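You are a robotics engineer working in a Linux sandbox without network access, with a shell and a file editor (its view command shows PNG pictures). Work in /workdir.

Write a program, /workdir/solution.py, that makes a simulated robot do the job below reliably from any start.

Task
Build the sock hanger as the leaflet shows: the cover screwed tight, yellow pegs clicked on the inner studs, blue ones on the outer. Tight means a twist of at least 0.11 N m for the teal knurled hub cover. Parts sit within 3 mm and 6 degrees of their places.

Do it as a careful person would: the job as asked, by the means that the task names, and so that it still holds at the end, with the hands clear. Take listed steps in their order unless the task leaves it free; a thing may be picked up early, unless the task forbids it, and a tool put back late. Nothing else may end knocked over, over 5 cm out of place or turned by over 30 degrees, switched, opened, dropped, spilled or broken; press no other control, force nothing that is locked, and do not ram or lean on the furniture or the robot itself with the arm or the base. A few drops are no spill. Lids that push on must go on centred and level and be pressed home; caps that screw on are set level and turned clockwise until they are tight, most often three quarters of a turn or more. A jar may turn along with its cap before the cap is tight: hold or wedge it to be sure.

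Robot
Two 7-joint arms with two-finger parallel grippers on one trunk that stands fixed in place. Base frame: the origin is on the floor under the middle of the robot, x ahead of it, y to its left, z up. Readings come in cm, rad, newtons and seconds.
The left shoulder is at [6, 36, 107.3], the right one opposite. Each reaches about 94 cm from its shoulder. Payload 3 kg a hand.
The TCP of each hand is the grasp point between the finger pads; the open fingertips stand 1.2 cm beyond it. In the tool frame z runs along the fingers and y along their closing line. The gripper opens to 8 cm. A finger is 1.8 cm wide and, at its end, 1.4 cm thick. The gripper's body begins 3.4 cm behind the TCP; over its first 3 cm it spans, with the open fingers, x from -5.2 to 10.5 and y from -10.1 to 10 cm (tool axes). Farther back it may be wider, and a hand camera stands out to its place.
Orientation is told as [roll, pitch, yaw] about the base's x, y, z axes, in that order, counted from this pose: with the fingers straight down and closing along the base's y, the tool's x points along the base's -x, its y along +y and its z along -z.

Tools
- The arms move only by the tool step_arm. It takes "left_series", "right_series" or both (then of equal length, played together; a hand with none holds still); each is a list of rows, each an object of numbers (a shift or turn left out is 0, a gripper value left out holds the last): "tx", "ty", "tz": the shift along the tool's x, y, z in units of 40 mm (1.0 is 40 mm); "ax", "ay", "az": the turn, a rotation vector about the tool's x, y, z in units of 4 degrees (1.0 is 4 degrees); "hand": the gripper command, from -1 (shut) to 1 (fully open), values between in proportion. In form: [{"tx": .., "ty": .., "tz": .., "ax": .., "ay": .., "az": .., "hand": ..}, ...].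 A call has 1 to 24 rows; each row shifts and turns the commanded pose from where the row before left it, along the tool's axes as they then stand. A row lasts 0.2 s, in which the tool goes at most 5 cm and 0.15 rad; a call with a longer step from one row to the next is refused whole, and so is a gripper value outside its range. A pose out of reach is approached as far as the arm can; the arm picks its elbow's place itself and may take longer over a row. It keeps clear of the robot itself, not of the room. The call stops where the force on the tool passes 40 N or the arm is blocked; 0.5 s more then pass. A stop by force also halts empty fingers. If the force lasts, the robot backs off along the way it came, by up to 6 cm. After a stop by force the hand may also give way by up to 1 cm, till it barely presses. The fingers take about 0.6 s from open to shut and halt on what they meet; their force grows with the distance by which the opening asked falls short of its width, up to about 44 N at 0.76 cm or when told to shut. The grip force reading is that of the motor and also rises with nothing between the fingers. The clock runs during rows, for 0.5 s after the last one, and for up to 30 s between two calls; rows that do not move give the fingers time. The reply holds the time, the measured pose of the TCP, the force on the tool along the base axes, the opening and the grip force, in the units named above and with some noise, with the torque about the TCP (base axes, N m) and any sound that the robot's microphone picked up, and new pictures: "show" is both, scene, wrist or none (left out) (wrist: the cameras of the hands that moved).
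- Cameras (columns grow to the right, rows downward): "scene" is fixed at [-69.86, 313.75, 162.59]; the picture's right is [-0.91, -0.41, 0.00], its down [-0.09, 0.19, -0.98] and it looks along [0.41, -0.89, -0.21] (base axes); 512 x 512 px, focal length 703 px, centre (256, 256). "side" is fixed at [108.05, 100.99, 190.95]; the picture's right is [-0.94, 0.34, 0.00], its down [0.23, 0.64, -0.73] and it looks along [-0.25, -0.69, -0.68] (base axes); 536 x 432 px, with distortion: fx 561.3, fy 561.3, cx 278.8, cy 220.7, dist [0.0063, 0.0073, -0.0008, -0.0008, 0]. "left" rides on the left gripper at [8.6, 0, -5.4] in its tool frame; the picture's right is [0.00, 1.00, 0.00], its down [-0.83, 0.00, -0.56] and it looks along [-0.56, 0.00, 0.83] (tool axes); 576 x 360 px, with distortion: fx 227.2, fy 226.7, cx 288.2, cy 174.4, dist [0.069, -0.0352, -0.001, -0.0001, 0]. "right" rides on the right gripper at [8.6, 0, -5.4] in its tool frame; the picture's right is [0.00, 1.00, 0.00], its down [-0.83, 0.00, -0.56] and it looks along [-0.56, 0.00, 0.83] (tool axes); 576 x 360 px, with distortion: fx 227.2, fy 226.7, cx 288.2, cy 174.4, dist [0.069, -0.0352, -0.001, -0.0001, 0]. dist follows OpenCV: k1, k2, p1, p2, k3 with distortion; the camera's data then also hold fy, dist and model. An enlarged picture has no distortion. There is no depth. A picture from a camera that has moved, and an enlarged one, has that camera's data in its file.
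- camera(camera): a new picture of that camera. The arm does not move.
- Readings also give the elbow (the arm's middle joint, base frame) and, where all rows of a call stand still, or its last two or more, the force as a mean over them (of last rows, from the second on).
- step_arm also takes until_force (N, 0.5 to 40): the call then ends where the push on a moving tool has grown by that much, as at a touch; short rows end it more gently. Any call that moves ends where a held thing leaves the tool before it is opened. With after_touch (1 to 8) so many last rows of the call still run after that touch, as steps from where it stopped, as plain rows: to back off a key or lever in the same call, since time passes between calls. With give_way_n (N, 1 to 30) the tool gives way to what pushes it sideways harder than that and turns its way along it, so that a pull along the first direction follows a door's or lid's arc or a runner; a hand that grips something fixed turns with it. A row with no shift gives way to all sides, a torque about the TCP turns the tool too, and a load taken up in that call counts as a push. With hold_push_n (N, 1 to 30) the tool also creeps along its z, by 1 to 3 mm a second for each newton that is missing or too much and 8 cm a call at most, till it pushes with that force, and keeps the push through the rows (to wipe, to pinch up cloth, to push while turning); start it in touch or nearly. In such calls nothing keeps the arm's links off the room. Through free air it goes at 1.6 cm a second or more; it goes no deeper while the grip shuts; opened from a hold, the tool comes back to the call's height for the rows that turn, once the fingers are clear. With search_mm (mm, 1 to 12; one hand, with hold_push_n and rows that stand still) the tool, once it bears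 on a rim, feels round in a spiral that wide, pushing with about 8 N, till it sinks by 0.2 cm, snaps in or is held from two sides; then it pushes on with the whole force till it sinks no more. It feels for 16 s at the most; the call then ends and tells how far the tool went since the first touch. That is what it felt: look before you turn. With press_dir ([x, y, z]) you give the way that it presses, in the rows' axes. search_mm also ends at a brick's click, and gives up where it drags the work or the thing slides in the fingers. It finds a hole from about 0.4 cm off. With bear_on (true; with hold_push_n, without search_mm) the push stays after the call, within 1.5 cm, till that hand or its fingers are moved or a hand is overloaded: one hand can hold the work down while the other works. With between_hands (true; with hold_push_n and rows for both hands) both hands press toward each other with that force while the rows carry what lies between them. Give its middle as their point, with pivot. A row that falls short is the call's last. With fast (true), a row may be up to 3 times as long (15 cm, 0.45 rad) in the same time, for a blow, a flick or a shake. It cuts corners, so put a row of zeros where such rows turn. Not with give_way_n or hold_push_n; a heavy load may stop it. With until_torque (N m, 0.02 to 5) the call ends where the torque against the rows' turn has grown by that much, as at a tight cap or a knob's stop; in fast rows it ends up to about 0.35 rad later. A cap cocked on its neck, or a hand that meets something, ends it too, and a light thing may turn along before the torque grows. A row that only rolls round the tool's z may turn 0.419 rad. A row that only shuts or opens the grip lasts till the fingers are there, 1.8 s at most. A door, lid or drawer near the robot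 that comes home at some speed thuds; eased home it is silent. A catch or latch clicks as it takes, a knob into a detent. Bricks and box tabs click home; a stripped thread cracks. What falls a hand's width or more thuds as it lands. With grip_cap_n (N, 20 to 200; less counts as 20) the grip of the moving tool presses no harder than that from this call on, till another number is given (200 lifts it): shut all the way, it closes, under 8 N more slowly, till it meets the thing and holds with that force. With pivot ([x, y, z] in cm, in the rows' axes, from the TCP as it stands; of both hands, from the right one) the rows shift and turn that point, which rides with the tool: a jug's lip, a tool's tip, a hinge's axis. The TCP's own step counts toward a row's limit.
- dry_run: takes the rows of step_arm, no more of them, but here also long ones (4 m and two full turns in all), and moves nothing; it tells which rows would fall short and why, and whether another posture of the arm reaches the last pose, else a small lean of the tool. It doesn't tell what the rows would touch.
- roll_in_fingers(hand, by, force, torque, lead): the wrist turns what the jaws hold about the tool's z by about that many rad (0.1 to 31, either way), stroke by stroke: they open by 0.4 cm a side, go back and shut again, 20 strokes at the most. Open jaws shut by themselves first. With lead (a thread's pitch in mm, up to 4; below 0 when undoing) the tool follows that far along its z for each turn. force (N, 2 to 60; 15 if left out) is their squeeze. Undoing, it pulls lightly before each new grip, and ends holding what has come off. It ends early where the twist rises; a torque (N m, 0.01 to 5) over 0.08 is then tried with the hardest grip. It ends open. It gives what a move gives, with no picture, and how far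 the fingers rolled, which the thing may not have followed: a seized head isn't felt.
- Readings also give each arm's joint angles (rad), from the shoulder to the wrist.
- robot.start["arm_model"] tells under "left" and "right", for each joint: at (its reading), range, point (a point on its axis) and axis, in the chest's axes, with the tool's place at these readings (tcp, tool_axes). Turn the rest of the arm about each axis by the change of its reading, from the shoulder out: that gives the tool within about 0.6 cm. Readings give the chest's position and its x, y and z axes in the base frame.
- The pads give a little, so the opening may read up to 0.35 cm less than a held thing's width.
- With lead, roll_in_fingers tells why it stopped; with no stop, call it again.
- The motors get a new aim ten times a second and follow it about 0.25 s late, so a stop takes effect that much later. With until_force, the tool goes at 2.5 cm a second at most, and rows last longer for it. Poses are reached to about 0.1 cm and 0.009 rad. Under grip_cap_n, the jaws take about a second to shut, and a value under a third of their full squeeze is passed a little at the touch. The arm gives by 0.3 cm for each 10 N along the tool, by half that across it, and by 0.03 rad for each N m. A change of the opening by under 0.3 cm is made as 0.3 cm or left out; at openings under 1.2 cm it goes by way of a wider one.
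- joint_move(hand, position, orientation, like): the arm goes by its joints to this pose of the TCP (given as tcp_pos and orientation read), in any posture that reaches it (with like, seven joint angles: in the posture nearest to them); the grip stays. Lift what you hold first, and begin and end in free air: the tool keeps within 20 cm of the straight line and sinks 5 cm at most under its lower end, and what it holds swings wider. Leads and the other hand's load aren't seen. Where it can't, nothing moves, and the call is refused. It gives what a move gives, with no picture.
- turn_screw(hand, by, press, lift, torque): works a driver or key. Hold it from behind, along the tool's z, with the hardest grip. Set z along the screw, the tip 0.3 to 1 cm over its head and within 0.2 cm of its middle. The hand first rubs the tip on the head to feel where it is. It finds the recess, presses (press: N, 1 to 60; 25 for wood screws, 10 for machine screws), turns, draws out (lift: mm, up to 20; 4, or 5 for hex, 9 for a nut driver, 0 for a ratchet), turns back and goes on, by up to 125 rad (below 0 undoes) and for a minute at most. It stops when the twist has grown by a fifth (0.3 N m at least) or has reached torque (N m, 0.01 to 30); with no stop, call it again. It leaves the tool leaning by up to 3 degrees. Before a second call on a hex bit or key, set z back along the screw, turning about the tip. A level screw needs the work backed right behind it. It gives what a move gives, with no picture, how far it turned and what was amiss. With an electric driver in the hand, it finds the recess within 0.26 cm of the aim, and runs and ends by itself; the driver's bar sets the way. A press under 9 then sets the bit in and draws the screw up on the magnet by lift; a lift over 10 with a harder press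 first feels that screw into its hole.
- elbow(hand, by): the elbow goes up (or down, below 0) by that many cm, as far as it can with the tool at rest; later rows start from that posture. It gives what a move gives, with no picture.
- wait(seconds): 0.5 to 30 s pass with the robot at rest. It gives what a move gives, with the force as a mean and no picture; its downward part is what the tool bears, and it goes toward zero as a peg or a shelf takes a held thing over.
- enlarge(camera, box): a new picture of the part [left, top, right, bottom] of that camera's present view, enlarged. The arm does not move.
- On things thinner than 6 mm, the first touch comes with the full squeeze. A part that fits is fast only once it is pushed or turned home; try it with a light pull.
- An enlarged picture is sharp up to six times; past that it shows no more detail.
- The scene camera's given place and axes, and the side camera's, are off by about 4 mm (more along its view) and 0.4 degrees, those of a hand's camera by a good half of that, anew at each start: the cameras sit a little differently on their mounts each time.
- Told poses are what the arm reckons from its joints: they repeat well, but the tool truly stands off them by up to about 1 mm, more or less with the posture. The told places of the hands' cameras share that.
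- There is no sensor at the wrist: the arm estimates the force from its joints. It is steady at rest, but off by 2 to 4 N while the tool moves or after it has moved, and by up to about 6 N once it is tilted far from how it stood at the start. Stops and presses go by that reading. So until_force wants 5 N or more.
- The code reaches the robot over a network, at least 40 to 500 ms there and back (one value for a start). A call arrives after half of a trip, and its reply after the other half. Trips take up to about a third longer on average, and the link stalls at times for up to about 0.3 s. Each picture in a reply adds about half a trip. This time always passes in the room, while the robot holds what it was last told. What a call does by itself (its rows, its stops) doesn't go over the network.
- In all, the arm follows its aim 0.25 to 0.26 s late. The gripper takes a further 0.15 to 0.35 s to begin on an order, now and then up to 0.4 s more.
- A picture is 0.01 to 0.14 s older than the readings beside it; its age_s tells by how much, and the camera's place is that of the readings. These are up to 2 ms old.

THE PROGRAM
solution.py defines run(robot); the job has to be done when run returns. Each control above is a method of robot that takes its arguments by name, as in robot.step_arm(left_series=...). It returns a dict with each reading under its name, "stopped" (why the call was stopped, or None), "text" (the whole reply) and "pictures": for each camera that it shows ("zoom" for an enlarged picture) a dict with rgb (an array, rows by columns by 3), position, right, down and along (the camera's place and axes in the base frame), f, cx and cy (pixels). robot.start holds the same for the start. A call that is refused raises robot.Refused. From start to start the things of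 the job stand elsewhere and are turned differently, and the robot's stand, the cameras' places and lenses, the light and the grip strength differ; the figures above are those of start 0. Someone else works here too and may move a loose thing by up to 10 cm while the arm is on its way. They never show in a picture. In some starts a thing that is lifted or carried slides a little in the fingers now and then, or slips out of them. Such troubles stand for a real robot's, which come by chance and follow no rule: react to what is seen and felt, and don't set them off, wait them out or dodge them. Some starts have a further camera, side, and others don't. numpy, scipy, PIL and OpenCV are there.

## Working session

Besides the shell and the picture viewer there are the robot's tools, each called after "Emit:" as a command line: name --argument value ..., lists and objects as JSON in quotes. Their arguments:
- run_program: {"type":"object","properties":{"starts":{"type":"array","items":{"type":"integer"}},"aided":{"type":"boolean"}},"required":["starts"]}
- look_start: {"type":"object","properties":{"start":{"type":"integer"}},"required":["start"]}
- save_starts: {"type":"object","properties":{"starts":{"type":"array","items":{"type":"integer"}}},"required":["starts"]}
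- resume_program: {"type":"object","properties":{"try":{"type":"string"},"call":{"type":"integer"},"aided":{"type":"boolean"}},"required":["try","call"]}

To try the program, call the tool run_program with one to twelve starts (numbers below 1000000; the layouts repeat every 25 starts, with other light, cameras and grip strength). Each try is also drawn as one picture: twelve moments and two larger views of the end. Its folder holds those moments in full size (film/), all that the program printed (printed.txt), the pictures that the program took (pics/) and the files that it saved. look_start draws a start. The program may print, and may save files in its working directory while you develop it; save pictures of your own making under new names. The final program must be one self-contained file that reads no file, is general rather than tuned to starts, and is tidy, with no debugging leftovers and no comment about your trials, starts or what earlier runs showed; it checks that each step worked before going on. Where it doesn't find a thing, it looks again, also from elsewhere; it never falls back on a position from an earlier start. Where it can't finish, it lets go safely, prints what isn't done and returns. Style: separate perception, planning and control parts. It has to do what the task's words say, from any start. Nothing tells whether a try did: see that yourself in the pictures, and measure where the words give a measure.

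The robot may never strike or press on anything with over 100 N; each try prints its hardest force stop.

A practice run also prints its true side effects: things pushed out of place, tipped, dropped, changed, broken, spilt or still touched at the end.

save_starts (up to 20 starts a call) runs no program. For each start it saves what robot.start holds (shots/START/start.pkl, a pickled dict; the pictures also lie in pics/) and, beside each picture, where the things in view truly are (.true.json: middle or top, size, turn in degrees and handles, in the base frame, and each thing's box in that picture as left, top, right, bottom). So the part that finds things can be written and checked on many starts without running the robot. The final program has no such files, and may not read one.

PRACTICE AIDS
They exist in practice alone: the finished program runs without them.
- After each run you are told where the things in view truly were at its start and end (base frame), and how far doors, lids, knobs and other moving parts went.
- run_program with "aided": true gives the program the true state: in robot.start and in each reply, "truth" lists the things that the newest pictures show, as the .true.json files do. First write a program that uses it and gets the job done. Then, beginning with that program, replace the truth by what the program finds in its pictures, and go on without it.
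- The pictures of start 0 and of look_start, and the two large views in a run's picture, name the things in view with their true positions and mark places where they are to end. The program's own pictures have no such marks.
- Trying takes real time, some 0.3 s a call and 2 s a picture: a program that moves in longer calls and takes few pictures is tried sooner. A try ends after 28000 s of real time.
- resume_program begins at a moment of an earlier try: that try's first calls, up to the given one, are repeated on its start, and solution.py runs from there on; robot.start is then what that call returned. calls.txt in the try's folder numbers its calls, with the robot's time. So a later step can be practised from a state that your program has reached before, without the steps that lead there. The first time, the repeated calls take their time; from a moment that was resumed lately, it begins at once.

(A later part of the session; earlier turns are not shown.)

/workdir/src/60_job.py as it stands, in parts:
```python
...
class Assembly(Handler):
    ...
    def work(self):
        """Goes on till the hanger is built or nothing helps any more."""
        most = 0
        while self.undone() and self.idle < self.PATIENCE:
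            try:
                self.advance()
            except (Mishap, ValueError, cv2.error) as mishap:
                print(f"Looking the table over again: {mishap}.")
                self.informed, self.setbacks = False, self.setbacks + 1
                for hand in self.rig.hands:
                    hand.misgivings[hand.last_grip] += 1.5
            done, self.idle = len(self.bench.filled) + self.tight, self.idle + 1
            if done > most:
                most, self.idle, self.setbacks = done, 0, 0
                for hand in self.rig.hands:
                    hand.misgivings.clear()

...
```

Emit:
run_program --starts '[408,415,413,418,419,420,421,422]' --aided true

```text
start 408: the program ran to its end; ended at 719 s after 533 calls; force stops 0; side effects: none; picture: runs/026_start408/film.png
truly, at the start (base frame, cm): teal hanger hub middle [72.7, 5.6, 75.3], turned -113.0 degrees; white hanger arm middle [57.2, 22.8, 75.1], turned -104.0 degrees; white hanger arm middle [63.0, 29.8, 75.1], turned -81.0 degrees; white hanger arm middle [69.8, 26.0, 75.1], turned -90.0 degrees; white hanger arm middle [74.4, 23.8, 75.1], turned -87.0 degrees; white hanger arm middle [79.5, 32.7, 75.1], turned -91.0 degrees; white hanger arm middle [84.7, 32.3, 75.1], turned -110.0 degrees; teal knurled hub cover middle [65.0, -15.0, 75.0], turned -70.0 degrees; yellow hanger peg middle [76.2, -23.7, 78.0], turned -90.0 degrees; yellow hanger peg middle [81.8, -38.7, 78.0], turned -90.0 degrees; yellow hanger peg middle [76.3, -33.7, 78.0], turned -90.0 degrees; yellow hanger peg middle [81.8, -28.7, 78.0], turned -90.0 degrees; yellow hanger peg middle [87.3, -28.7, 78.0], turned -90.0 degrees; yellow hanger peg middle [87.3, -33.7, 78.0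], turned -90.0 degrees; blue hanger peg middle [76.3, -28.7, 78.0], turned -90.0 degrees; blue hanger peg middle [76.3, -38.7, 78.0], turned -90.0 degrees
truly, at the end (base frame, cm): teal hanger hub middle [73.6, 6.0, 75.3], turned -89.0 degrees; white hanger arm middle [76.8, 1.6, 75.1], turned -30.0 degrees; white hanger arm middle [76.8, 10.6, 75.1], turned 31.0 degrees; white hanger arm middle [61.2, 1.4, 75.1], turned -150.0 degrees; white hanger arm middle [69.1, -3.0, 75.1], turned -89.0 degrees; white hanger arm middle [61.2, 10.5, 75.1], turned 150.0 degrees; white hanger arm middle [79.9, 33.1, 75.1], turned -90.0 degrees; teal knurled hub cover middle [65.0, -15.0, 75.0], turned -70.0 degrees; yellow hanger peg middle [76.2, -23.7, 78.0], turned -90.0 degrees; yellow hanger peg middle [81.8, -38.7, 78.0], turned -90.0 degrees; yellow hanger peg middle [76.3, -33.7, 78.0], turned -90.0 degrees; yellow hanger peg middle [81.8, -28.7, 78.0], turned -90.0 degrees; yellow hanger peg middle [87.3, -28.7, 78.0], turned -90.0 degrees; yellow hanger peg middle [87.3, -33.7, 78.0], turned -90.0 degrees; blue hanger peg middle [76.3, -28.7, 78.0], turned -90.0 degrees; blue hanger peg middle [76.3, -38.7, 78.0], turned -90.0 degrees

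start 415: the program ran to its end; ended at 2042 s after 1101 calls; force stops 0; side effects: none; picture: runs/026_start415/film.png
truly, at the start (base frame, cm): teal hanger hub middle [77.3, 4.7, 75.3], turned -125.0 degrees; white hanger arm middle [56.1, 26.4, 75.1], turned -79.0 degrees; white hanger arm middle [64.0, 22.6, 75.1], turned -92.0 degrees; white hanger arm middle [71.0, 32.4, 75.1], turned -99.0 degrees; white hanger arm middle [76.7, 30.6, 75.1], turned -86.0 degrees; white hanger arm middle [90.9, 19.6, 75.1], turned -89.0 degrees; white hanger arm middle [83.6, 27.6, 75.1], turned -115.0 degrees; teal knurled hub cover middle [65.5, -13.8, 75.0], turned -113.0 degrees; yellow hanger peg middle [74.1, -24.2, 78.0], turned -102.0 degrees; yellow hanger peg middle [76.3, -40.0, 78.0], turned -102.0 degrees; yellow hanger peg middle [72.0, -33.9, 78.0], turned -102.0 degrees; yellow hanger peg middle [78.4, -30.2, 78.0], turned -102.0 degrees; yellow hanger peg middle [83.8, -31.4, 78.0], turned -102.0 degrees; yellow hanger peg middle [82.7, -36.3, 78.0], turned -102.0 degrees; blue hanger peg middle [73.0, -29.1, 78.0], turned -102.0 degrees; blue hanger peg middle [70.9, -38.8, 78.0], turned -102.0 degrees
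truly, at the end (base frame, cm): teal hanger hub middle [66.7, 11.2, 75.3], turned 26.0 degrees; white hanger arm middle [69.5, 16.1, 75.1], turned 84.0 degrees; white hanger arm middle [60.6, 3.1, 75.1], turned -153.0 degrees; white hanger arm middle [76.8, 11.0, 75.1], turned 26.0 degrees; white hanger arm middle [61.3, 12.3, 75.1], turned 145.0 degrees; white hanger arm middle [68.2, -1.9, 75.1], turned -92.0 degrees; white hanger arm middle [76.0, 1.8, 75.1], turned -37.0 degrees; teal knurled hub cover middle [68.7, 7.1, 76.4], turned 176.0 degrees; yellow hanger peg middle [69.4, 15.9, 78.6], turned 83.0 degrees; yellow hanger peg middle [75.8, 1.9, 78.6], turned 144.0 degrees; yellow hanger peg middle [61.4, 12.2, 78.6], turned 145.0 degrees; yellow hanger peg middle [60.8, 3.2, 78.6], turned 28.0 degrees; yellow hanger peg middle [68.2, -1.7, 78.6], turned -92.0 degrees; yellow hanger peg middle [76.6, 10.9, 78.6], turned -153.0 degrees; blue hanger peg middle [81.8, 13.5, 78.6], turned -151.0 degrees; blue hanger peg middle [68.1, -7.5, 78.6], turned 89.0 degrees

start 413: the program ran to its end; ended at 2076 s after 1003 calls; force stops 0; side effects: none; picture: runs/026_start413/film.png
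truly, at the start (base frame, cm): teal hanger hub middle [76.0, -3.2, 75.3], turned -119.0 degrees; white hanger arm middle [59.4, 24.7, 75.1], turned -111.0 degrees; white hanger arm middle [65.5, 15.2, 75.1], turned -84.0 degrees; white hanger arm middle [71.3, 28.4, 75.1], turned -89.0 degrees; white hanger arm middle [77.4, 16.5, 75.1], turned -88.0 degrees; white hanger arm middle [91.7, 30.4, 75.1], turned -101.0 degrees; white hanger arm middle [84.1, 30.3, 75.1], turned -120.0 degrees; teal knurled hub cover middle [58.1, -19.2, 75.0], turned -90.0 degrees; yellow hanger peg middle [72.3, -20.6, 78.0], turned -96.0 degrees; yellow hanger peg middle [76.3, -36.0, 78.0], turned -96.0 degrees; yellow hanger peg middle [71.3, -30.5, 78.0], turned -96.0 degrees; yellow hanger peg middle [77.2, -26.1, 78.0], turned -96.0 degrees; yellow hanger peg middle [82.7, -26.6, 78.0], turned -96.0 degrees; yellow hanger peg middle [82.2, -31.6, 78.0], turned -96.0 degrees; blue hanger peg middle [71.8, -25.5, 78.0], turned -96.0 degrees; blue hanger peg middle [70.8, -35.5, 78.0], turned -96.0 degrees
truly, at the end (base frame, cm): teal hanger hub middle [69.5, 5.9, 75.3], turned -32.0 degrees; white hanger arm middle [75.1, 6.2, 75.1], turned 27.0 degrees; white hanger arm middle [74.6, -2.7, 75.1], turned -32.0 degrees; white hanger arm middle [67.6, 11.1, 75.1], turned 85.0 degrees; white hanger arm middle [66.9, -6.9, 75.1], turned -90.0 degrees; white hanger arm middle [59.4, 6.9, 75.1], turned 147.0 degrees; white hanger arm middle [59.2, -2.3, 75.1], turned -151.0 degrees; teal knurled hub cover middle [67.0, 2.0, 76.4], turned 83.0 degrees; yellow hanger peg middle [66.9, -6.7, 78.6], turned 90.0 degrees; yellow hanger peg middle [59.3, -2.2, 78.6], turned 29.0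 degrees; yellow hanger peg middle [59.6, 6.8, 78.6], turned -31.0 degrees; yellow hanger peg middle [74.5, -2.6, 78.6], turned -32.0 degrees; yellow hanger peg middle [67.6, 10.9, 78.6], turned 85.0 degrees; yellow hanger peg middle [74.9, 6.1, 78.6], turned 27.0 degrees; blue hanger peg middle [54.7, 9.9, 78.6], turned -35.0 degrees; blue hanger peg middle [80.1, 8.8, 78.6], turned 26.0 degrees

start 418: the program ran to its end; ended at 2804 s after 1478 calls; force stops 0; side effects: none; picture: runs/026_start418/film.png
truly, at the start (base frame, cm): teal hanger hub middle [81.4, -0.3, 75.3], turned -89.0 degrees; white hanger arm middle [55.0, 22.5, 75.1], turned -87.0 degrees; white hanger arm middle [60.9, 29.3, 75.1], turned -95.0 degrees; white hanger arm middle [71.8, 17.9, 75.1], turned -94.0 degrees; white hanger arm middle [72.7, 33.5, 75.1], turned -86.0 degrees; white hanger arm middle [80.4, 26.8, 75.1], turned -96.0 degrees; white hanger arm middle [87.0, 33.7, 75.1], turned -74.0 degrees; teal knurled hub cover middle [60.9, -16.6, 75.0], turned -83.0 degrees; yellow hanger peg middle [74.1, -11.4, 78.0], turned -104.0 degrees; yellow hanger peg middle [75.9, -27.3, 78.0], turned -104.0 degrees; yellow hanger peg middle [71.7, -21.1, 78.0], turned -104.0 degrees; yellow hanger peg middle [78.3, -17.5, 78.0], turned -104.0 degrees; yellow hanger peg middle [83.6, -18.8, 78.0], turned -104.0 degrees; yellow hanger peg middle [82.4, -23.7, 78.0], turned -104.0 degrees; blue hanger peg middle [72.9, -16.2, 78.0], turned -104.0 degrees; blue hanger peg middle [70.6, -26.0, 78.0], turned -104.0 degrees
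truly, at the end (base frame, cm): teal hanger hub middle [69.1, 6.9, 75.3], turned -117.0 degrees; white hanger arm middle [56.1, 8.2, 75.1], turned -173.0 degrees; white hanger arm middle [70.2, 1.6, 75.1], turned -53.0 degrees; white hanger arm middle [61.2, 0.9, 75.1], turned -114.0 degrees; white hanger arm middle [74.0, 9.8, 75.1], turned 7.0 degrees; white hanger arm middle [59.9, 16.4, 75.1], turned 127.0 degrees; white hanger arm middle [68.9, 17.1, 75.1], turned 66.0 degrees; teal knurled hub cover middle [65.1, 9.0, 76.4], turned 3.0 degrees; yellow hanger peg middle [73.8, 9.8, 78.6], turned 7.0 degrees; yellow hanger peg middle [68.8, 16.9, 78.6], turned -113.0 degrees; yellow hanger peg middle [60.0, 16.2, 78.6], turned -53.0 degrees; yellow hanger peg middle [61.2, 1.1, 78.6], turned -115.0 degrees; yellow hanger peg middle [70.1, 1.8, 78.6], turned -54.0 degrees; yellow hanger peg middle [56.3, 8.3, 78.6], turned -173.0 degrees; blue hanger peg middle [73.6, -2.8, 78.6], turned -54.0 degrees; blue hanger peg middle [50.5, 7.6, 78.6], turned 8.0 degrees

start 419: the program ran to its end; ended at 1360 s after 728 calls; force stops 0; side effects: none; picture: runs/026_start419/film.png
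truly, at the start (base frame, cm): teal hanger hub middle [77.4, -6.5, 75.3], turned -67.0 degrees; white hanger arm middle [59.1, 17.9, 75.1], turned -71.0 degrees; white hanger arm middle [64.8, 27.0, 75.1], turned -85.0 degrees; white hanger arm middle [69.6, 22.3, 75.1], turned -91.0 degrees; white hanger arm middle [75.7, 25.3, 75.1], turned -78.0 degrees; white hanger arm middle [81.4, 28.8, 75.1], turned -86.0 degrees; white hanger arm middle [86.5, 26.7, 75.1], turned -91.0 degrees; teal knurled hub cover middle [64.5, -33.2, 75.0], turned -76.0 degrees; yellow hanger peg middle [73.7, -25.4, 78.0], turned -90.0 degrees; yellow hanger peg middle [79.2, -40.5, 78.0], turned -90.0 degrees; yellow hanger peg middle [73.7, -35.4, 78.0], turned -90.0 degrees; yellow hanger peg middle [79.2, -30.5, 78.0], turned -90.0 degrees; yellow hanger peg middle [84.7, -30.5, 78.0], turned -90.0 degrees; yellow hanger peg middle [84.7, -35.5, 78.0], turned -90.0 degrees; blue hanger peg middle [73.7, -30.4, 78.0], turned -90.0 degrees; blue hanger peg middle [73.7, -40.4, 78.0], turned -90.0 degrees
truly, at the end (base frame, cm): teal hanger hub middle [67.6, 12.4, 75.3], turned 5.0 degrees; white hanger arm middle [77.0, 8.8, 75.1], turned 7.0 degrees; white hanger arm middle [71.8, 16.1, 75.1], turned 65.0 degrees; white hanger arm middle [73.3, 0.6, 75.1], turned -53.0 degrees; white hanger arm middle [62.8, 15.3, 75.1], turned 125.0 degrees; white hanger arm middle [64.4, -0.3, 75.1], turned -113.0 degrees; white hanger arm middle [59.1, 6.9, 75.1], turned -173.0 degrees; teal knurled hub cover middle [68.0, 7.9, 76.4], turned -168.0 degrees; yellow hanger peg middle [76.8, 8.8, 78.6], turned 6.0 degrees; yellow hanger peg middle [71.7, 15.9, 78.6], turned 65.0 degrees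; yellow hanger peg middle [64.4, -0.2, 78.6], turned 67.0 degrees; yellow hanger peg middle [73.2, 0.7, 78.6], turned -53.0 degrees; yellow hanger peg middle [59.3, 6.9, 78.6], turned 7.0 degrees; yellow hanger peg middle [62.9, 15.1, 78.6], turned 124.0 degrees; blue hanger peg middle [74.2, 21.1, 78.6], turned 67.0 degrees; blue hanger peg middle [59.6, 19.9, 78.6], turned -55.0 degrees

start 420: the program ran to its end; ended at 3059 s after 1460 calls; force stops 0; side effects: none; picture: runs/026_start420/film.png
truly, at the start (base frame, cm): teal hanger hub middle [74.2, 6.4, 75.3], turned -94.0 degrees; white hanger arm middle [59.6, 16.2, 75.1], turned -85.0 degrees; white hanger arm middle [63.3, 33.4, 75.1], turned -92.0 degrees; white hanger arm middle [69.0, 25.9, 75.1], turned -113.0 degrees; white hanger arm middle [76.6, 22.8, 75.1], turned -93.0 degrees; white hanger arm middle [82.4, 29.3, 75.1], turned -90.0 degrees; white hanger arm middle [91.1, 26.9, 75.1], turned -64.0 degrees; teal knurled hub cover middle [59.6, -28.4, 75.0], turned -105.0 degrees; yellow hanger peg middle [73.7, -13.2, 78.0], turned -99.0 degrees; yellow hanger peg middle [76.9, -28.9, 78.0], turned -99.0 degrees; yellow hanger peg middle [72.2, -23.1, 78.0], turned -99.0 degrees; yellow hanger peg middle [78.4, -19.0, 78.0], turned -99.0 degrees; yellow hanger peg middle [83.8, -19.8, 78.0], turned -99.0 degrees; yellow hanger peg middle [83.1, -24.8, 78.0], turned -99.0 degrees; blue hanger peg middle [72.9, -18.1, 78.0], turned -99.0 degrees; blue hanger peg middle [71.4, -28.0, 78.0], turned -99.0 degrees
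truly, at the end (base frame, cm): teal hanger hub middle [71.0, 4.9, 75.3], turned -118.0 degrees; white hanger arm middle [75.9, 7.6, 75.1], turned 5.0 degrees; white hanger arm middle [71.9, -0.4, 75.1], turned -55.0 degrees; white hanger arm middle [57.9, 6.5, 75.1], turned -175.0 degrees; white hanger arm middle [62.8, -0.9, 75.1], turned -116.0 degrees; white hanger arm middle [62.2, 14.6, 75.1], turned 123.0 degrees; white hanger arm middle [71.0, 15.0, 75.1], turned 64.0 degrees; teal knurled hub cover middle [66.9, 7.0, 76.4], turned -2.0 degrees; yellow hanger peg middle [62.9, -0.7, 78.6], turned -117.0 degrees; yellow hanger peg middle [62.3, 14.5, 78.6], turned -57.0 degrees; yellow hanger peg middle [71.8, -0.3, 78.6], turned -56.0 degrees; yellow hanger peg middle [58.1, 6.5, 78.6], turned -176.0 degrees; yellow hanger peg middle [75.7, 7.6, 78.6], turned 5.0 degrees; yellow hanger peg middle [70.9, 14.8, 78.6], turned -115.0 degrees; blue hanger peg middle [59.2, 19.3, 78.6], turned -57.0 degrees; blue hanger peg middle [52.3, 6.0, 78.6], turned 5.0 degrees

start 421: the program ran to its end; ended at 1834 s after 974 calls; force stops 0; side effects: none; picture: runs/026_start421/film.png
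truly, at the start (base frame, cm): teal hanger hub middle [69.7, 5.3, 75.3], turned -70.0 degrees; white hanger arm middle [60.8, 24.1, 75.1], turned -99.0 degrees; white hanger arm middle [65.6, 26.2, 75.1], turned -89.0 degrees; white hanger arm middle [69.1, 30.4, 75.1], turned -91.0 degrees; white hanger arm middle [75.3, 23.3, 75.1], turned -100.0 degrees; white hanger arm middle [82.3, 25.9, 75.1], turned -89.0 degrees; white hanger arm middle [87.3, 30.6, 75.1], turned -102.0 degrees; teal knurled hub cover middle [63.3, -19.6, 75.0], turned -104.0 degrees; yellow hanger peg middle [74.5, -12.5, 78.0], turned -89.0 degrees; yellow hanger peg middle [80.3, -27.4, 78.0], turned -89.0 degrees; yellow hanger peg middle [74.7, -22.5, 78.0], turned -89.0 degrees; yellow hanger peg middle [80.1, -17.4, 78.0], turned -89.0 degrees; yellow hanger peg middle [85.6, -17.3, 78.0], turned -89.0 degrees; yellow hanger peg middle [85.7, -22.3, 78.0], turned -89.0 degrees; blue hanger peg middle [74.6, -17.5, 78.0], turned -89.0 degrees; blue hanger peg middle [74.8, -27.5, 78.0], turned -89.0 degrees
truly, at the end (base frame, cm): teal hanger hub middle [60.5, 9.1, 75.3], turned 64.0 degrees; white hanger arm middle [73.6, 8.0, 75.1], turned 6.0 degrees; white hanger arm middle [55.7, 6.3, 75.1], turned -174.0 degrees; white hanger arm middle [59.7, 14.6, 75.1], turned 122.0 degrees; white hanger arm middle [68.8, 15.2, 75.1], turned 62.0 degrees; white hanger arm middle [69.8, -0.3, 75.1], turned -54.0 degrees; white hanger arm middle [60.8, -1.0, 75.1], turned -114.0 degrees; teal knurled hub cover middle [64.6, 7.1, 76.4], turned -180.0 degrees; yellow hanger peg middle [68.7, 15.0, 78.6], turned 63.0 degrees; yellow hanger peg middle [69.7, -0.2, 78.6], turned 126.0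 degrees; yellow hanger peg middle [73.5, 7.9, 78.6], turned -173.0 degrees; yellow hanger peg middle [59.8, 14.5, 78.6], turned -58.0 degrees; yellow hanger peg middle [60.9, -0.8, 78.6], turned 66.0 degrees; yellow hanger peg middle [55.9, 6.4, 78.6], turned -174.0 degrees; blue hanger peg middle [50.1, 5.8, 78.6], turned -174.0 degrees; blue hanger peg middle [71.4, 20.1, 78.6], turned -120.0 degrees

start 422: the program ran to its end; ended at 1853 s after 1008 calls; force stops 0; side effects: none; picture: runs/026_start422/film.png
truly, at the start (base frame, cm): teal hanger hub middle [75.9, 6.5, 75.3], turned -79.0 degrees; white hanger arm middle [58.5, 29.6, 75.1], turned -98.0 degrees; white hanger arm middle [65.7, 32.0, 75.1], turned -93.0 degrees; white hanger arm middle [71.4, 27.6, 75.1], turned -89.0 degrees; white hanger arm middle [76.9, 23.9, 75.1], turned -91.0 degrees; white hanger arm middle [81.6, 31.8, 75.1], turned -97.0 degrees; white hanger arm middle [87.0, 29.7, 75.1], turned -96.0 degrees; teal knurled hub cover middle [60.1, -22.9, 75.0], turned -124.0 degrees; yellow hanger peg middle [72.4, -11.3, 78.0], turned -89.0 degrees; yellow hanger peg middle [78.2, -26.2, 78.0], turned -89.0 degrees; yellow hanger peg middle [72.6, -21.3, 78.0], turned -89.0 degrees; yellow hanger peg middle [78.0, -16.2, 78.0], turned -89.0 degrees; yellow hanger peg middle [83.5, -16.1, 78.0], turned -89.0 degrees; yellow hanger peg middle [83.6, -21.1, 78.0], turned -89.0 degrees; blue hanger peg middle [72.5, -16.3, 78.0], turned -89.0 degrees; blue hanger peg middle [72.7, -26.3, 78.0], turned -89.0 degrees
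truly, at the end (base frame, cm): teal hanger hub middle [62.3, 6.0, 75.3], turned 124.0 degrees; white hanger arm middle [62.4, 0.5, 75.1], turned -114.0 degrees; white hanger arm middle [57.2, 7.8, 75.1], turned -174.0 degrees; white hanger arm middle [70.1, 16.7, 75.1], turned 63.0 degrees; white hanger arm middle [61.2, 16.0, 75.1], turned 123.0 degrees; white hanger arm middle [75.2, 9.3, 75.1], turned 4.0 degrees; white hanger arm middle [71.3, 1.2, 75.1], turned -54.0 degrees; teal knurled hub cover middle [66.1, 8.6, 76.4], turned -129.0 degrees; yellow hanger peg middle [61.3, 15.9, 78.6], turned 123.0 degrees; yellow hanger peg middle [62.5, 0.7, 78.6], turned 66.0 degrees; yellow hanger peg middle [75.0, 9.3, 78.6], turned -174.0 degrees; yellow hanger peg middle [70.0, 16.6, 78.6], turned -117.0 degrees; yellow hanger peg middle [57.4, 7.8, 78.6], turned -174.0 degrees; yellow hanger peg middle [71.2, 1.3, 78.6], turned 126.0 degrees; blue hanger peg middle [80.8, 9.8, 78.6], turned 6.0 degrees; blue hanger peg middle [58.1, 20.7, 78.6], turned -61.0 degrees
```

```bash
cd /workdir; for d in runs/026_*; do echo == $d; grep '^!!' $d/log.txt | cut -c1-120 | sed 's/Looking the table over again://' | awk '{k=$0; sub(/^!! [0-9]+ [^ ]+ /,"",k); if(k==p){n++} else {if(n)print "   x"n+1; n=0; print} p=k} END{if(n)print "   x"n+1}'; echo straighten $(grep -c "> straighten" $d/log.txt) shove $(grep -c "> shove" $d/log.txt); grep TRUTH $d/log.txt | tail -n 1; done
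```

```text
== runs/026_start408
!! 533 718.7 Not done: arms (1 missing), cover (1 missing), yellow pegs (6 missing), blue pegs (6 missing), tightening t
straighten 0 shove 0
  TRUTH 531 hub [73.6, 6.0, 75.3] -89.0 arms 60:+0.0 179:-1.0 239:-1.0 300:+0.0 359:-1.0
== runs/026_start413
!! 121 233.5  the arm part is not in the jaws.
   x2
!! 223 438.7  the cover part is not in the jaws.
   x2
!! 366 733.5  the yellow part is not in the jaws.
   x2
!! 546 1090.8  the blue part is not in the jaws.
   x2
!! 651 None  the blue part is not where it was.
!! 1003 2075.9 The sock hanger is built.
straighten 11 shove 0
  TRUTH 1002 hub [69.5, 5.9, 75.3] -32.0 arms 57:-3.0 119:-1.0 181:+1.0 242:+2.0 300:+0.0 359:-1.0
== runs/026_start415
!! 55 111.5  the arm part is not in the jaws.
   x5
!! 430 778.2  the yellow part is not in the jaws.
!! 567 998.7  the blue part is not in the jaws.
!! 582 None  the blue part is not where it was.
!! 636 1139.2  the blue part is not in the jaws.
!! 707 None  the blue part has shifted in the jaws.
!! 1101 2041.8 The sock hanger is built.
straighten 10 shove 0
  TRUTH 1100 hub [66.7, 11.2, 75.3] 26.0 arms 59:-1.0 121:+1.0 182:+2.0 237:-3.0 300:+0.0 358:-2.0
== runs/026_start418
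!! 216 389.7  the yellow part is not in the jaws.
   x2
!! 375 710.0  the blue part is not in the jaws.
!! 437 847.5  the yellow part is not in the jaws.
!! 471 None  the yellow part is not where it was.
!! 520 1014.8  the yellow part is not in the jaws.
!! 691 1332.7  the blue part is not in the jaws.
!! 814 None  a part cannot be taken where it lies.
   x21
!! 1478 2803.6 Not done: blue pegs (1 missing), the last check.
straighten 0 shove 26
  TRUTH 1477 hub [69.1, 6.9, 75.3] -117.0 arms 4:+4.0 64:+4.0 123:+3.0 184:+4.0 244:+4.0 303:+3.0
== runs/026_start419
!! 221 400.9  the yellow part is not in the jaws.
   x4
!! 478 881.1  the blue part is not in the jaws.
   x2
!! 728 1360.4 The sock hanger is built.
straighten 1 shove 0
  TRUTH 727 hub [67.6, 12.4, 75.3] 5.0 arms 0:+0.0 60:+0.0 122:+2.0 182:+2.0 242:+2.0 302:+2.0
== runs/026_start420
!! 55 111.2  the arm part is not in the jaws.
!! 137 None  the arm part does not sit in its place.
!! 413 710.0  the blue part is not in the jaws.
   x2
!! 520 None  the blue part is not where it was.
!! 574 1098.4  the right hand did not get to where it was sent.
!! 661 1273.4  the blue part is not in the jaws.
!! 748 1452.8  the fingers met something over the hub part.
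   x3
!! 916 None  no blue part is to be seen.
   x12
!! 1460 3059.1 Not done: blue pegs (1 missing), the last check.
straighten 0 shove 0
  TRUTH 1457 hub [71.0, 4.9, 75.3] -118.0 arms 3:+3.0 63:+3.0 122:+2.0 181:+1.0 243:+3.0 302:+2.0
== runs/026_start421
!! 13 None  the hub part is not where it was.
!! 265 469.9  the yellow part is not in the jaws.
!! 294 None  the yellow part is not where it was.
!! 318 577.5  the yellow part is not in the jaws.
   x3
!! 527 967.3  the blue part is not in the jaws.
!! 974 1833.5 The sock hanger is built.
straighten 18 shove 0
  TRUTH 973 hub [60.5, 9.1, 75.3] 64.0 arms 62:+2.0 122:+2.0 182:+2.0 242:+2.0 298:-2.0 358:-2.0
== runs/026_start422
!! 221 376.0  the yellow part is not in the jaws.
   x3
!! 393 694.2  the blue part is not in the jaws.
!! 456 None  the blue part is not where it was.
!! 502 935.3  the yellow part is not in the jaws.
!! 948 1742.3  the hub part is not in the jaws.
!! 1008 1852.8 The sock hanger is built.
straighten 13 shove 2
  TRUTH 1007 hub [62.3, 6.0, 75.3] 124.0 arms 2:+2.0 62:+2.0 122:+2.0 180:+0.0 239:-1.0 299:-1.0
```

```bash
cd /workdir && wc -l src/*.py && cat src/00_head.py src/10_geometry.py src/20_shapes_core.py src/25_parts.py
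```

```text
    17 src/00_head.py
    82 src/10_geometry.py
   131 src/20_shapes_core.py
   144 src/25_parts.py
    93 src/30_view.py
   127 src/35_fit.py
   348 src/40_survey.py
   143 src/42_bench.py
   467 src/45_plan.py
   187 src/50_control.py
   307 src/55_handling.py
   333 src/60_job.py
  2379 total
"""Builds the sock hanger: six arms into the hub, the cover screwed tight, then the pegs.

Units are cm, rad and newtons. Poses are 4 x 4 matrices in the robot's base frame.
"""

import collections
import contextlib
import copy
import functools
import itertools
import math

import cv2
import numpy as np
from scipy.spatial import ConvexHull
from scipy.spatial.transform import Rotation

# ============================================================================
# Geometry
# ============================================================================

UP = np.array([0.0, 0.0, 1.0])


def rotation(vector):
    return cv2.Rodrigues(np.asarray(vector, float))[0]


def rotvec(matrix):
    return Rotation.from_matrix(matrix).as_rotvec()


def frame(position=(0, 0, 0), axes=None):
    """A 4 x 4 pose."""
    pose = np.eye(4)
    pose[:3, 3] = position
    if axes is not None:
        pose[:3, :3] = axes
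    return pose


def flat_frame(x, y, z, yaw):
    return frame((x, y, z), rotation((0, 0, yaw)))


def roll_frame(angle):
    return frame(axes=rotation((angle, 0, 0)))


def twist_frame(twist):
    return frame(twist[:3], rotation(twist[3:]))


def inverse(pose):
    return frame(-pose[:3, :3].T @ pose[:3, 3], pose[:3, :3].T)


def apply(pose, points):
    return np.asarray(points, float) @ pose[:3, :3].T + pose[:3, 3]


def shifted(pose, x=0.0, y=0.0, z=0.0):
    """The pose moved along the base axes."""
    return frame((x, y, z)) @ pose


def yaw_of(pose):
    return math.atan2(pose[1, 0], pose[0, 0])


def wrap(angle, period=2 * math.pi):
    return (angle + period / 2) % period - period / 2


def heading(angle):
    return np.array([math.cos(angle), math.sin(angle)])


def grid(*axes):
    """All combinations of the values, as rows."""
    return np.array(list(itertools.product(*axes)), float)


def gap(a, b):
    """Distance (cm) and angle (rad) between two poses."""
    change = inverse(a) @ b
    return np.linalg.norm(change[:3, 3]), np.linalg.norm(rotvec(change[:3, :3]))


def hull_of(points):
    """The convex outline of points seen from above."""
    return cv2.convexHull(np.ascontiguousarray(np.asarray(points)[:, :2], np.float32))[:, 0]


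def depth_in(outline, point):
    """How far a point lies inside a convex outline (negative outside)."""
    return cv2.pointPolygonTest(outline, (float(point[0]), float(point[1])), True)


# ============================================================================
# Models of the parts and of the gripper
# ============================================================================


class Shape:
    """A rigid part as a union of convex pieces, with the edges that a camera can trace.

    `solids` are traced and hide what lies behind them, `marks` (flat outlines such as the
    mouth of a hole) are only traced, `screens` only hide, `bulk` only takes up room.
    """

    def __init__(self, solids=(), marks=(), screens=(), bulk=()):
        self.pieces = list(solids) + list(screens) + list(bulk)
        self.hulls, corners, ends, normals, owners = [], [], [], [], []
        count = 0
        for points in solids:
            hull = ConvexHull(points)
            for face, beside in enumerate(hull.neighbors):
                for k, other in enumerate(beside):
                    pair = hull.equations[[face, other], :3]
                    if other > face and pair[0] @ pair[1] < 0.9999:
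                        ends.append(np.delete(hull.simplices[face], k) + count)
                        normals.append(pair)
                        owners.append(len(self.hulls))
            self.hulls.append(np.unique(hull.equations.round(6), axis=0))
            corners.append(points)
            count += len(points)
        for points in marks:
            for k in range(len(points)):
                ends.append(np.array([k, (k + 1) % len(points)]) + count)
                normals.append([UP, UP])
                owners.append(-1)
            corners.append(points)
            count += len(points)
        for points in screens:
            self.hulls.append(np.unique(ConvexHull(points).equations.round(6), axis=0))
            corners.append(points)
        self.corners = np.vstack(corners)
        self.ends, self.normals, self.owners = np.array(ends), np.array(normals), np.array(owners)
        if ends:
            self.sharp = ((self.normals[:, 0] * self.normals[:, 1]).sum(1) < 0.8) | (self.owners < 0)

    def skins(self):
        """Points all over each piece."""
        return [cloud([piece]) for piece in self.pieces]

    def cloud(self):
        return np.vstack(self.skins)

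    def hides(self, points, eye, margin=-0.004):
        """Which points (own frame) are hidden from the eye by this shape."""
        hidden = np.zeros(len(points), bool)
        for planes in self.hulls:
            start = points @ planes[:, :3].T + planes[:, 3] - margin
            slope = (planes[:, :3] @ eye + planes[:, 3] - margin) - start
            with np.errstate(divide="ignore", invalid="ignore"):
                cross = -start / slope
            enter = np.where(slope < 0, cross, 0.0).max(1)
            leave = np.where(slope >= 0, cross, 1.0).min(1)
            hidden |= np.maximum(enter, 0.0) < np.minimum(leave, 1.0)
        return hidden

    def trace(self, view, pose, blockers=(), spacing=5.0, everywhere=False):
        """Points on the visible edges: (edge index, fraction along it, own-frame point, tangent)."""
        eye = apply(inverse(pose), view.position)
        a, b = self.corners[self.ends[:, 0]], self.corners[self.ends[:, 1]]
        facing = (self.normals * (eye - a)[:, None]).sum(2) > 0
        edges = np.flatnonzero((facing[:, 0] != facing[:, 1]) | (self.sharp & facing.all(1)))
        length = np.linalg.norm(view.project(apply(pose, a[edges])) - view.project(apply(pose, b[edges])), axis=1)
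        total = np.cumsum(np.minimum(length, 2000.0))
        at = np.arange(spacing / 2, total[-1], spacing)
        which = np.searchsorted(total, at)
        part = ((total[which] - at) / np.minimum(length[which], 2000.0))[:, None]
        edges = edges[which]
        points = a[edges] + part * (b[edges] - a[edges])
        world = apply(pose, points)
        keep = view.covers(world) | everywhere
        edges, part, points, world = edges[keep], part[keep], points[keep], world[keep]
        keep = ~self.hides(points, eye)
        for k, planes in enumerate(self.hulls):
            buried = (points @ planes[:, :3].T + planes[:, 3]).max(1) < 0.005
            keep &= ~buried | (self.owners[edges] == k) | (self.owners[edges] < 0)
        for shape, place in list(blockers) + view.blockers:
            back = inverse(place)
            keep &= ~shape.hides(apply(back, world), apply(back, view.position), margin=0.06)
        tangents = b[edges] - a[edges]
        tangents /= np.linalg.norm(tangents, axis=1, keepdims=True)
        return edges[keep], part[keep], points[keep], tangents[keep]


def box(x0, x1, y0, y1, z0, z1):
    return grid((x0, x1), (y0, y1), (z0, z1))


def ring(radius, z, centre=(0, 0), sides=20):
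    a = np.arange(sides) * 2 * math.pi / sides
    radius *= 2 / (1 + math.cos(math.pi / sides))
    return np.stack([centre[0] + radius * np.cos(a), centre[1] + radius * np.sin(a), np.full(sides, z)], 1)


def lathe(profile, centre=(0, 0), sides=20):
    """A convex body of revolution from (radius, height) pairs."""
    return np.vstack([ring(r, z, centre, sides) for r, z in profile])


def slab(outline, half):
    """An (x, z) outline drawn out to both sides in y."""
    return np.array([(x, y, z) for x, z in outline for y in (-half, half)], float)


def rod(a, b, radius):
    """A level round bar between two points."""
    along = b - a
    bar = lathe([(radius, 0), (radius, np.linalg.norm(along))], sides=12)[:, [2, 0, 1]]
    return apply(flat_frame(*a, math.atan2(along[1], along[0])), bar)


def cloud(pieces, spacing=0.6):
    """Points all over convex pieces."""
    points = []
    for piece in pieces:
        axes = [np.linspace(a, b, 2 + int((b - a) / spacing)) for a, b in zip(piece.min(0), piece.max(0))]
        nodes, planes = grid(*axes), ConvexHull(piece).equations
        depth = (nodes @ planes[:, :3].T + planes[:, 3]).max(1)
        points += [piece, nodes[(depth < 1e-6) & (depth > -0.9 * spacing)]]
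    return np.vstack(points)


# Dimensions of the parts. Each part's origin is at its underside: the hub's and the cover's on
# their axis (the hub's x along the spoke that lies 30 degrees clockwise of the hook), an arm's
# under its hole with x along it, a peg's in its socket with x across its wide side.
SPOKES = 6
HUB_RADIUS, PIN_CIRCLE, PIN_TOP, POST_TOP = 4.97, 3.1, 1.27, 2.8
HOOK_LINE = apply(flat_frame(0, 0, 0.415, math.pi / 6), [(4.9, 0, 0), (8.29, 0, 0)] + [
    (11.2 + 2.38 * math.cos(a), 2.38 * math.sin(a), 0) for a in np.linspace(-2.26, 1.47, 8)])
ARM_ROOT, ARM_MIDDLE, ARM_END, ARM_SIDE, STUD_TOP = -0.9, 5.9, 12.7, 1.4, 2.3
STUDS = {"yellow": 5.7, "blue": 11.5}
COVER_RADIUS, COVER_TOP, THREAD_START, THREAD_TURNS = 4.19, 2.1, 2.0, 3
PEG_TOP = 6.4
BOARD_HALF, BOARD_TOP = (9.97, 7.97), 0.8
BOARD_PINS = [np.array([x, y, BOARD_TOP]) for x in (-7.5, -2.5, 2.5, 7.5) for y in (-5.5, 0.0, 5.5)]
STAR_RADIUS = PIN_CIRCLE + ARM_END


def spoke_frame(index):
    """The place of an arm in the hub's frame."""
    return flat_frame(0, 0, 0, index * 2 * math.pi / SPOKES) @ frame((PIN_CIRCLE, 0, 0))


def seat_frame(kind, spoke, skew=0.0):
    """The place of a part in the hub's frame; `skew` is how far its arm is turned in its channel."""
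    if kind == "cover":
        return frame((0, 0, ARM_SIDE))
    return spoke_frame(spoke) @ flat_frame(0, 0, 0, skew) @ frame((STUDS[kind], 0, ARM_SIDE) if kind in STUDS else (0, 0, 0))


def disc_pieces():
    wedge = [(x, y, z) for x, y in ((1.72, 0), (4.585, 1.745), (4.945, 0), (4.585, -1.745)) for z in (0.1, 0.89)]
    return [lathe([(HUB_RADIUS, 0), (HUB_RADIUS, 0.34)], sides=32)] + [
        apply(flat_frame(0, 0, 0, (k + 0.5) * math.pi / 3), wedge) for k in range(SPOKES)]


def post_pieces():
    pin = lathe([(0.36, 0.1), (0.36, 1.19), (0.28, PIN_TOP)], sides=16)
    post = lathe([(0.4, 0.5), (0.4, POST_TOP - 0.11), (0.3, POST_TOP - 0.02)], sides=16)
    return [lathe([(1.19, 0.1), (1.19, 1.26)], sides=24), post] + [apply(spoke_frame(k), pin) for k in range(SPOKES)]


def hook_pieces():
    return [rod(a, b, 0.36) for a, b in zip(HOOK_LINE, HOOK_LINE[1:])]


def arm_pieces():
    pieces = [box(ARM_ROOT, 2.11, -0.7, 0.7, 0.4, ARM_SIDE), box(2.11, ARM_END - 0.03, -0.68, 0.68, 0.08, 1.35)]
    return pieces + [lathe([(0.3, 1.0), (0.3, 2.21), (0.22, 2.29)], (x, 0), 16) for x in STUDS.values()]


def cover_pieces():
    return [lathe([(COVER_RADIUS, 0), (COVER_RADIUS, 0.27)], sides=40),
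            lathe([(1.59, 0.1), (1.59, COVER_TOP - 0.17), (1.45, COVER_TOP - 0.04)], sides=32)]


def peg_pieces():
    jaw = [[(0.74, 1.44), (1.045, 1.44), (0.72, 3.53), (0.257, 3.53)],
           [(0.257, 3.53), (0.72, 3.53), (0.785, 4.9), (0.76, 5.0), (0.305, 5.0), (0.02, 4.55)],
           [(0.305, 5.0), (0.76, 5.0), (0.39, PEG_TOP - 0.02), (0.02, 6.08), (0.02, 5.43)]]
    spring = lathe([(0.41, -0.645), (0.41, 0.645)])[:, [0, 2, 1]] + (0, 0, 3.61)
    pieces = [lathe([(0.65, 0), (0.65, 1.21), (0.24, 1.4)], sides=24), lathe([(0.24, 1.39), (0.24, 3.3)], sides=12), spring]
    return pieces + [slab(outline, 0.59) * (side, 1, 1) for outline in jaw for side in (1, -1)]


HUB = Shape(disc_pieces() + post_pieces(), bulk=hook_pieces())
HUB_OUTLINE = Shape(disc_pieces() + hook_pieces())
ARM = Shape(arm_pieces(), marks=[ring(0.4, ARM_SIDE)])
COVER = Shape(cover_pieces())
PEG = Shape(peg_pieces())
BOARD = Shape([box(-BOARD_HALF[0], BOARD_HALF[0], -BOARD_HALF[1], BOARD_HALF[1], 0, BOARD_TOP)],
              bulk=[lathe([(0.25, 0), (0.25, 0.8)], sides=8) + pin for pin in BOARD_PINS])
SHAPES = {"hub": HUB, "arm": ARM, "cover": COVER, "yellow": PEG, "blue": PEG, "board": BOARD}
COLOURS = {"hub": "teal", "arm": "pale", "cover": "teal", "yellow": "yellow", "blue": "blue", "board": "wood"}

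# The spine of a long part: a frame at its middle with x along it and z up when it lies flat, and its half length.
ARM_SPINE = frame((ARM_MIDDLE, 0, 0.73))
PEG_SPINE = frame((0, 0, PEG_TOP / 2), np.array([[0, 1, 0], [0, 0, 1], [1, 0, 0]]))
SPINES = {"arm": (ARM_SPINE, ARM_END - ARM_MIDDLE), "yellow": (PEG_SPINE, PEG_TOP / 2), "blue": (PEG_SPINE, PEG_TOP / 2)}


class Thing:
    """A part at a place."""

    def __init__(self, kind, pose):
        self.kind, self.shape, self.pose = kind, SHAPES[kind], pose

    @property
    def corners(self):
        return apply(self.pose, self.shape.corners)

    @property
    def outline(self):
        return hull_of(apply(self.pose, np.vstack(self.shape.pieces)))

    @property
    def middle(self):
        return apply(self.pose, (self.shape.corners.min(0) + self.shape.corners.max(0)) / 2)

    @property
    def upright(self):
        return self.pose[2, 2] > 0.997

    @property
    def squared(self):
        """The pose that it takes between level jaws, which roll a lying arm or peg onto its nearest face."""
        if self.upright or self.kind not in SPINES or self.kind in STUDS and abs(self.pose[2, 2]) > 0.7:
            return self.pose
        own = SPINES[self.kind][0]
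        spine = self.pose @ own
        return spine @ roll_frame(-wrap(math.atan2(spine[2, 1], spine[2, 2]), math.pi / 2)) @ inverse(own)

    def distance_to(self, point):
        return -depth_in(self.outline, point)


def placed(things):
    return [(thing.shape, thing.pose) for thing in things]


def footprint(things):
    return np.vstack([apply(thing.pose, thing.shape.cloud) for thing in things])


# The gripper, in its tool frame.
FINGERTIP, FINGER_HALF, FINGER_THICKNESS = 1.2, 0.9, 1.4
CAMERA_HOUSING = box(2.3, 10.5, -2.2, 2.2, -9, -4.1)
WRIST = lathe([(5.2, -22), (5.2, -10)])


def gripper_pieces(opening):
    pieces = [box(-2.3, 2.3, -10.2, 10.2, -10, -3.4), box(-5.2, -2.3, -1.8, 1.8, -8, -3.6)]
    for side in (1, -1):
        inner = opening / 2
        pad = box(-FINGER_HALF, FINGER_HALF, inner, inner + FINGER_THICKNESS, -0.6, FINGERTIP)
        stem = np.vstack([box(-0.95, 0.95, inner + 0.6, inner + 1.45, -0.7, -0.6),
                          box(-1.1, 1.1, inner + 1.0, inner + 2.65, -3.4, -2.2)])
        pieces += [pad * (1, side, 1), stem * (1, side, 1)]
    return pieces


@functools.lru_cache(maxsize=None)
def gripper_cloud(opening):
    return np.vstack([cloud(gripper_pieces(opening) + [CAMERA_HOUSING], 0.7), cloud([WRIST], 1.0)])
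```

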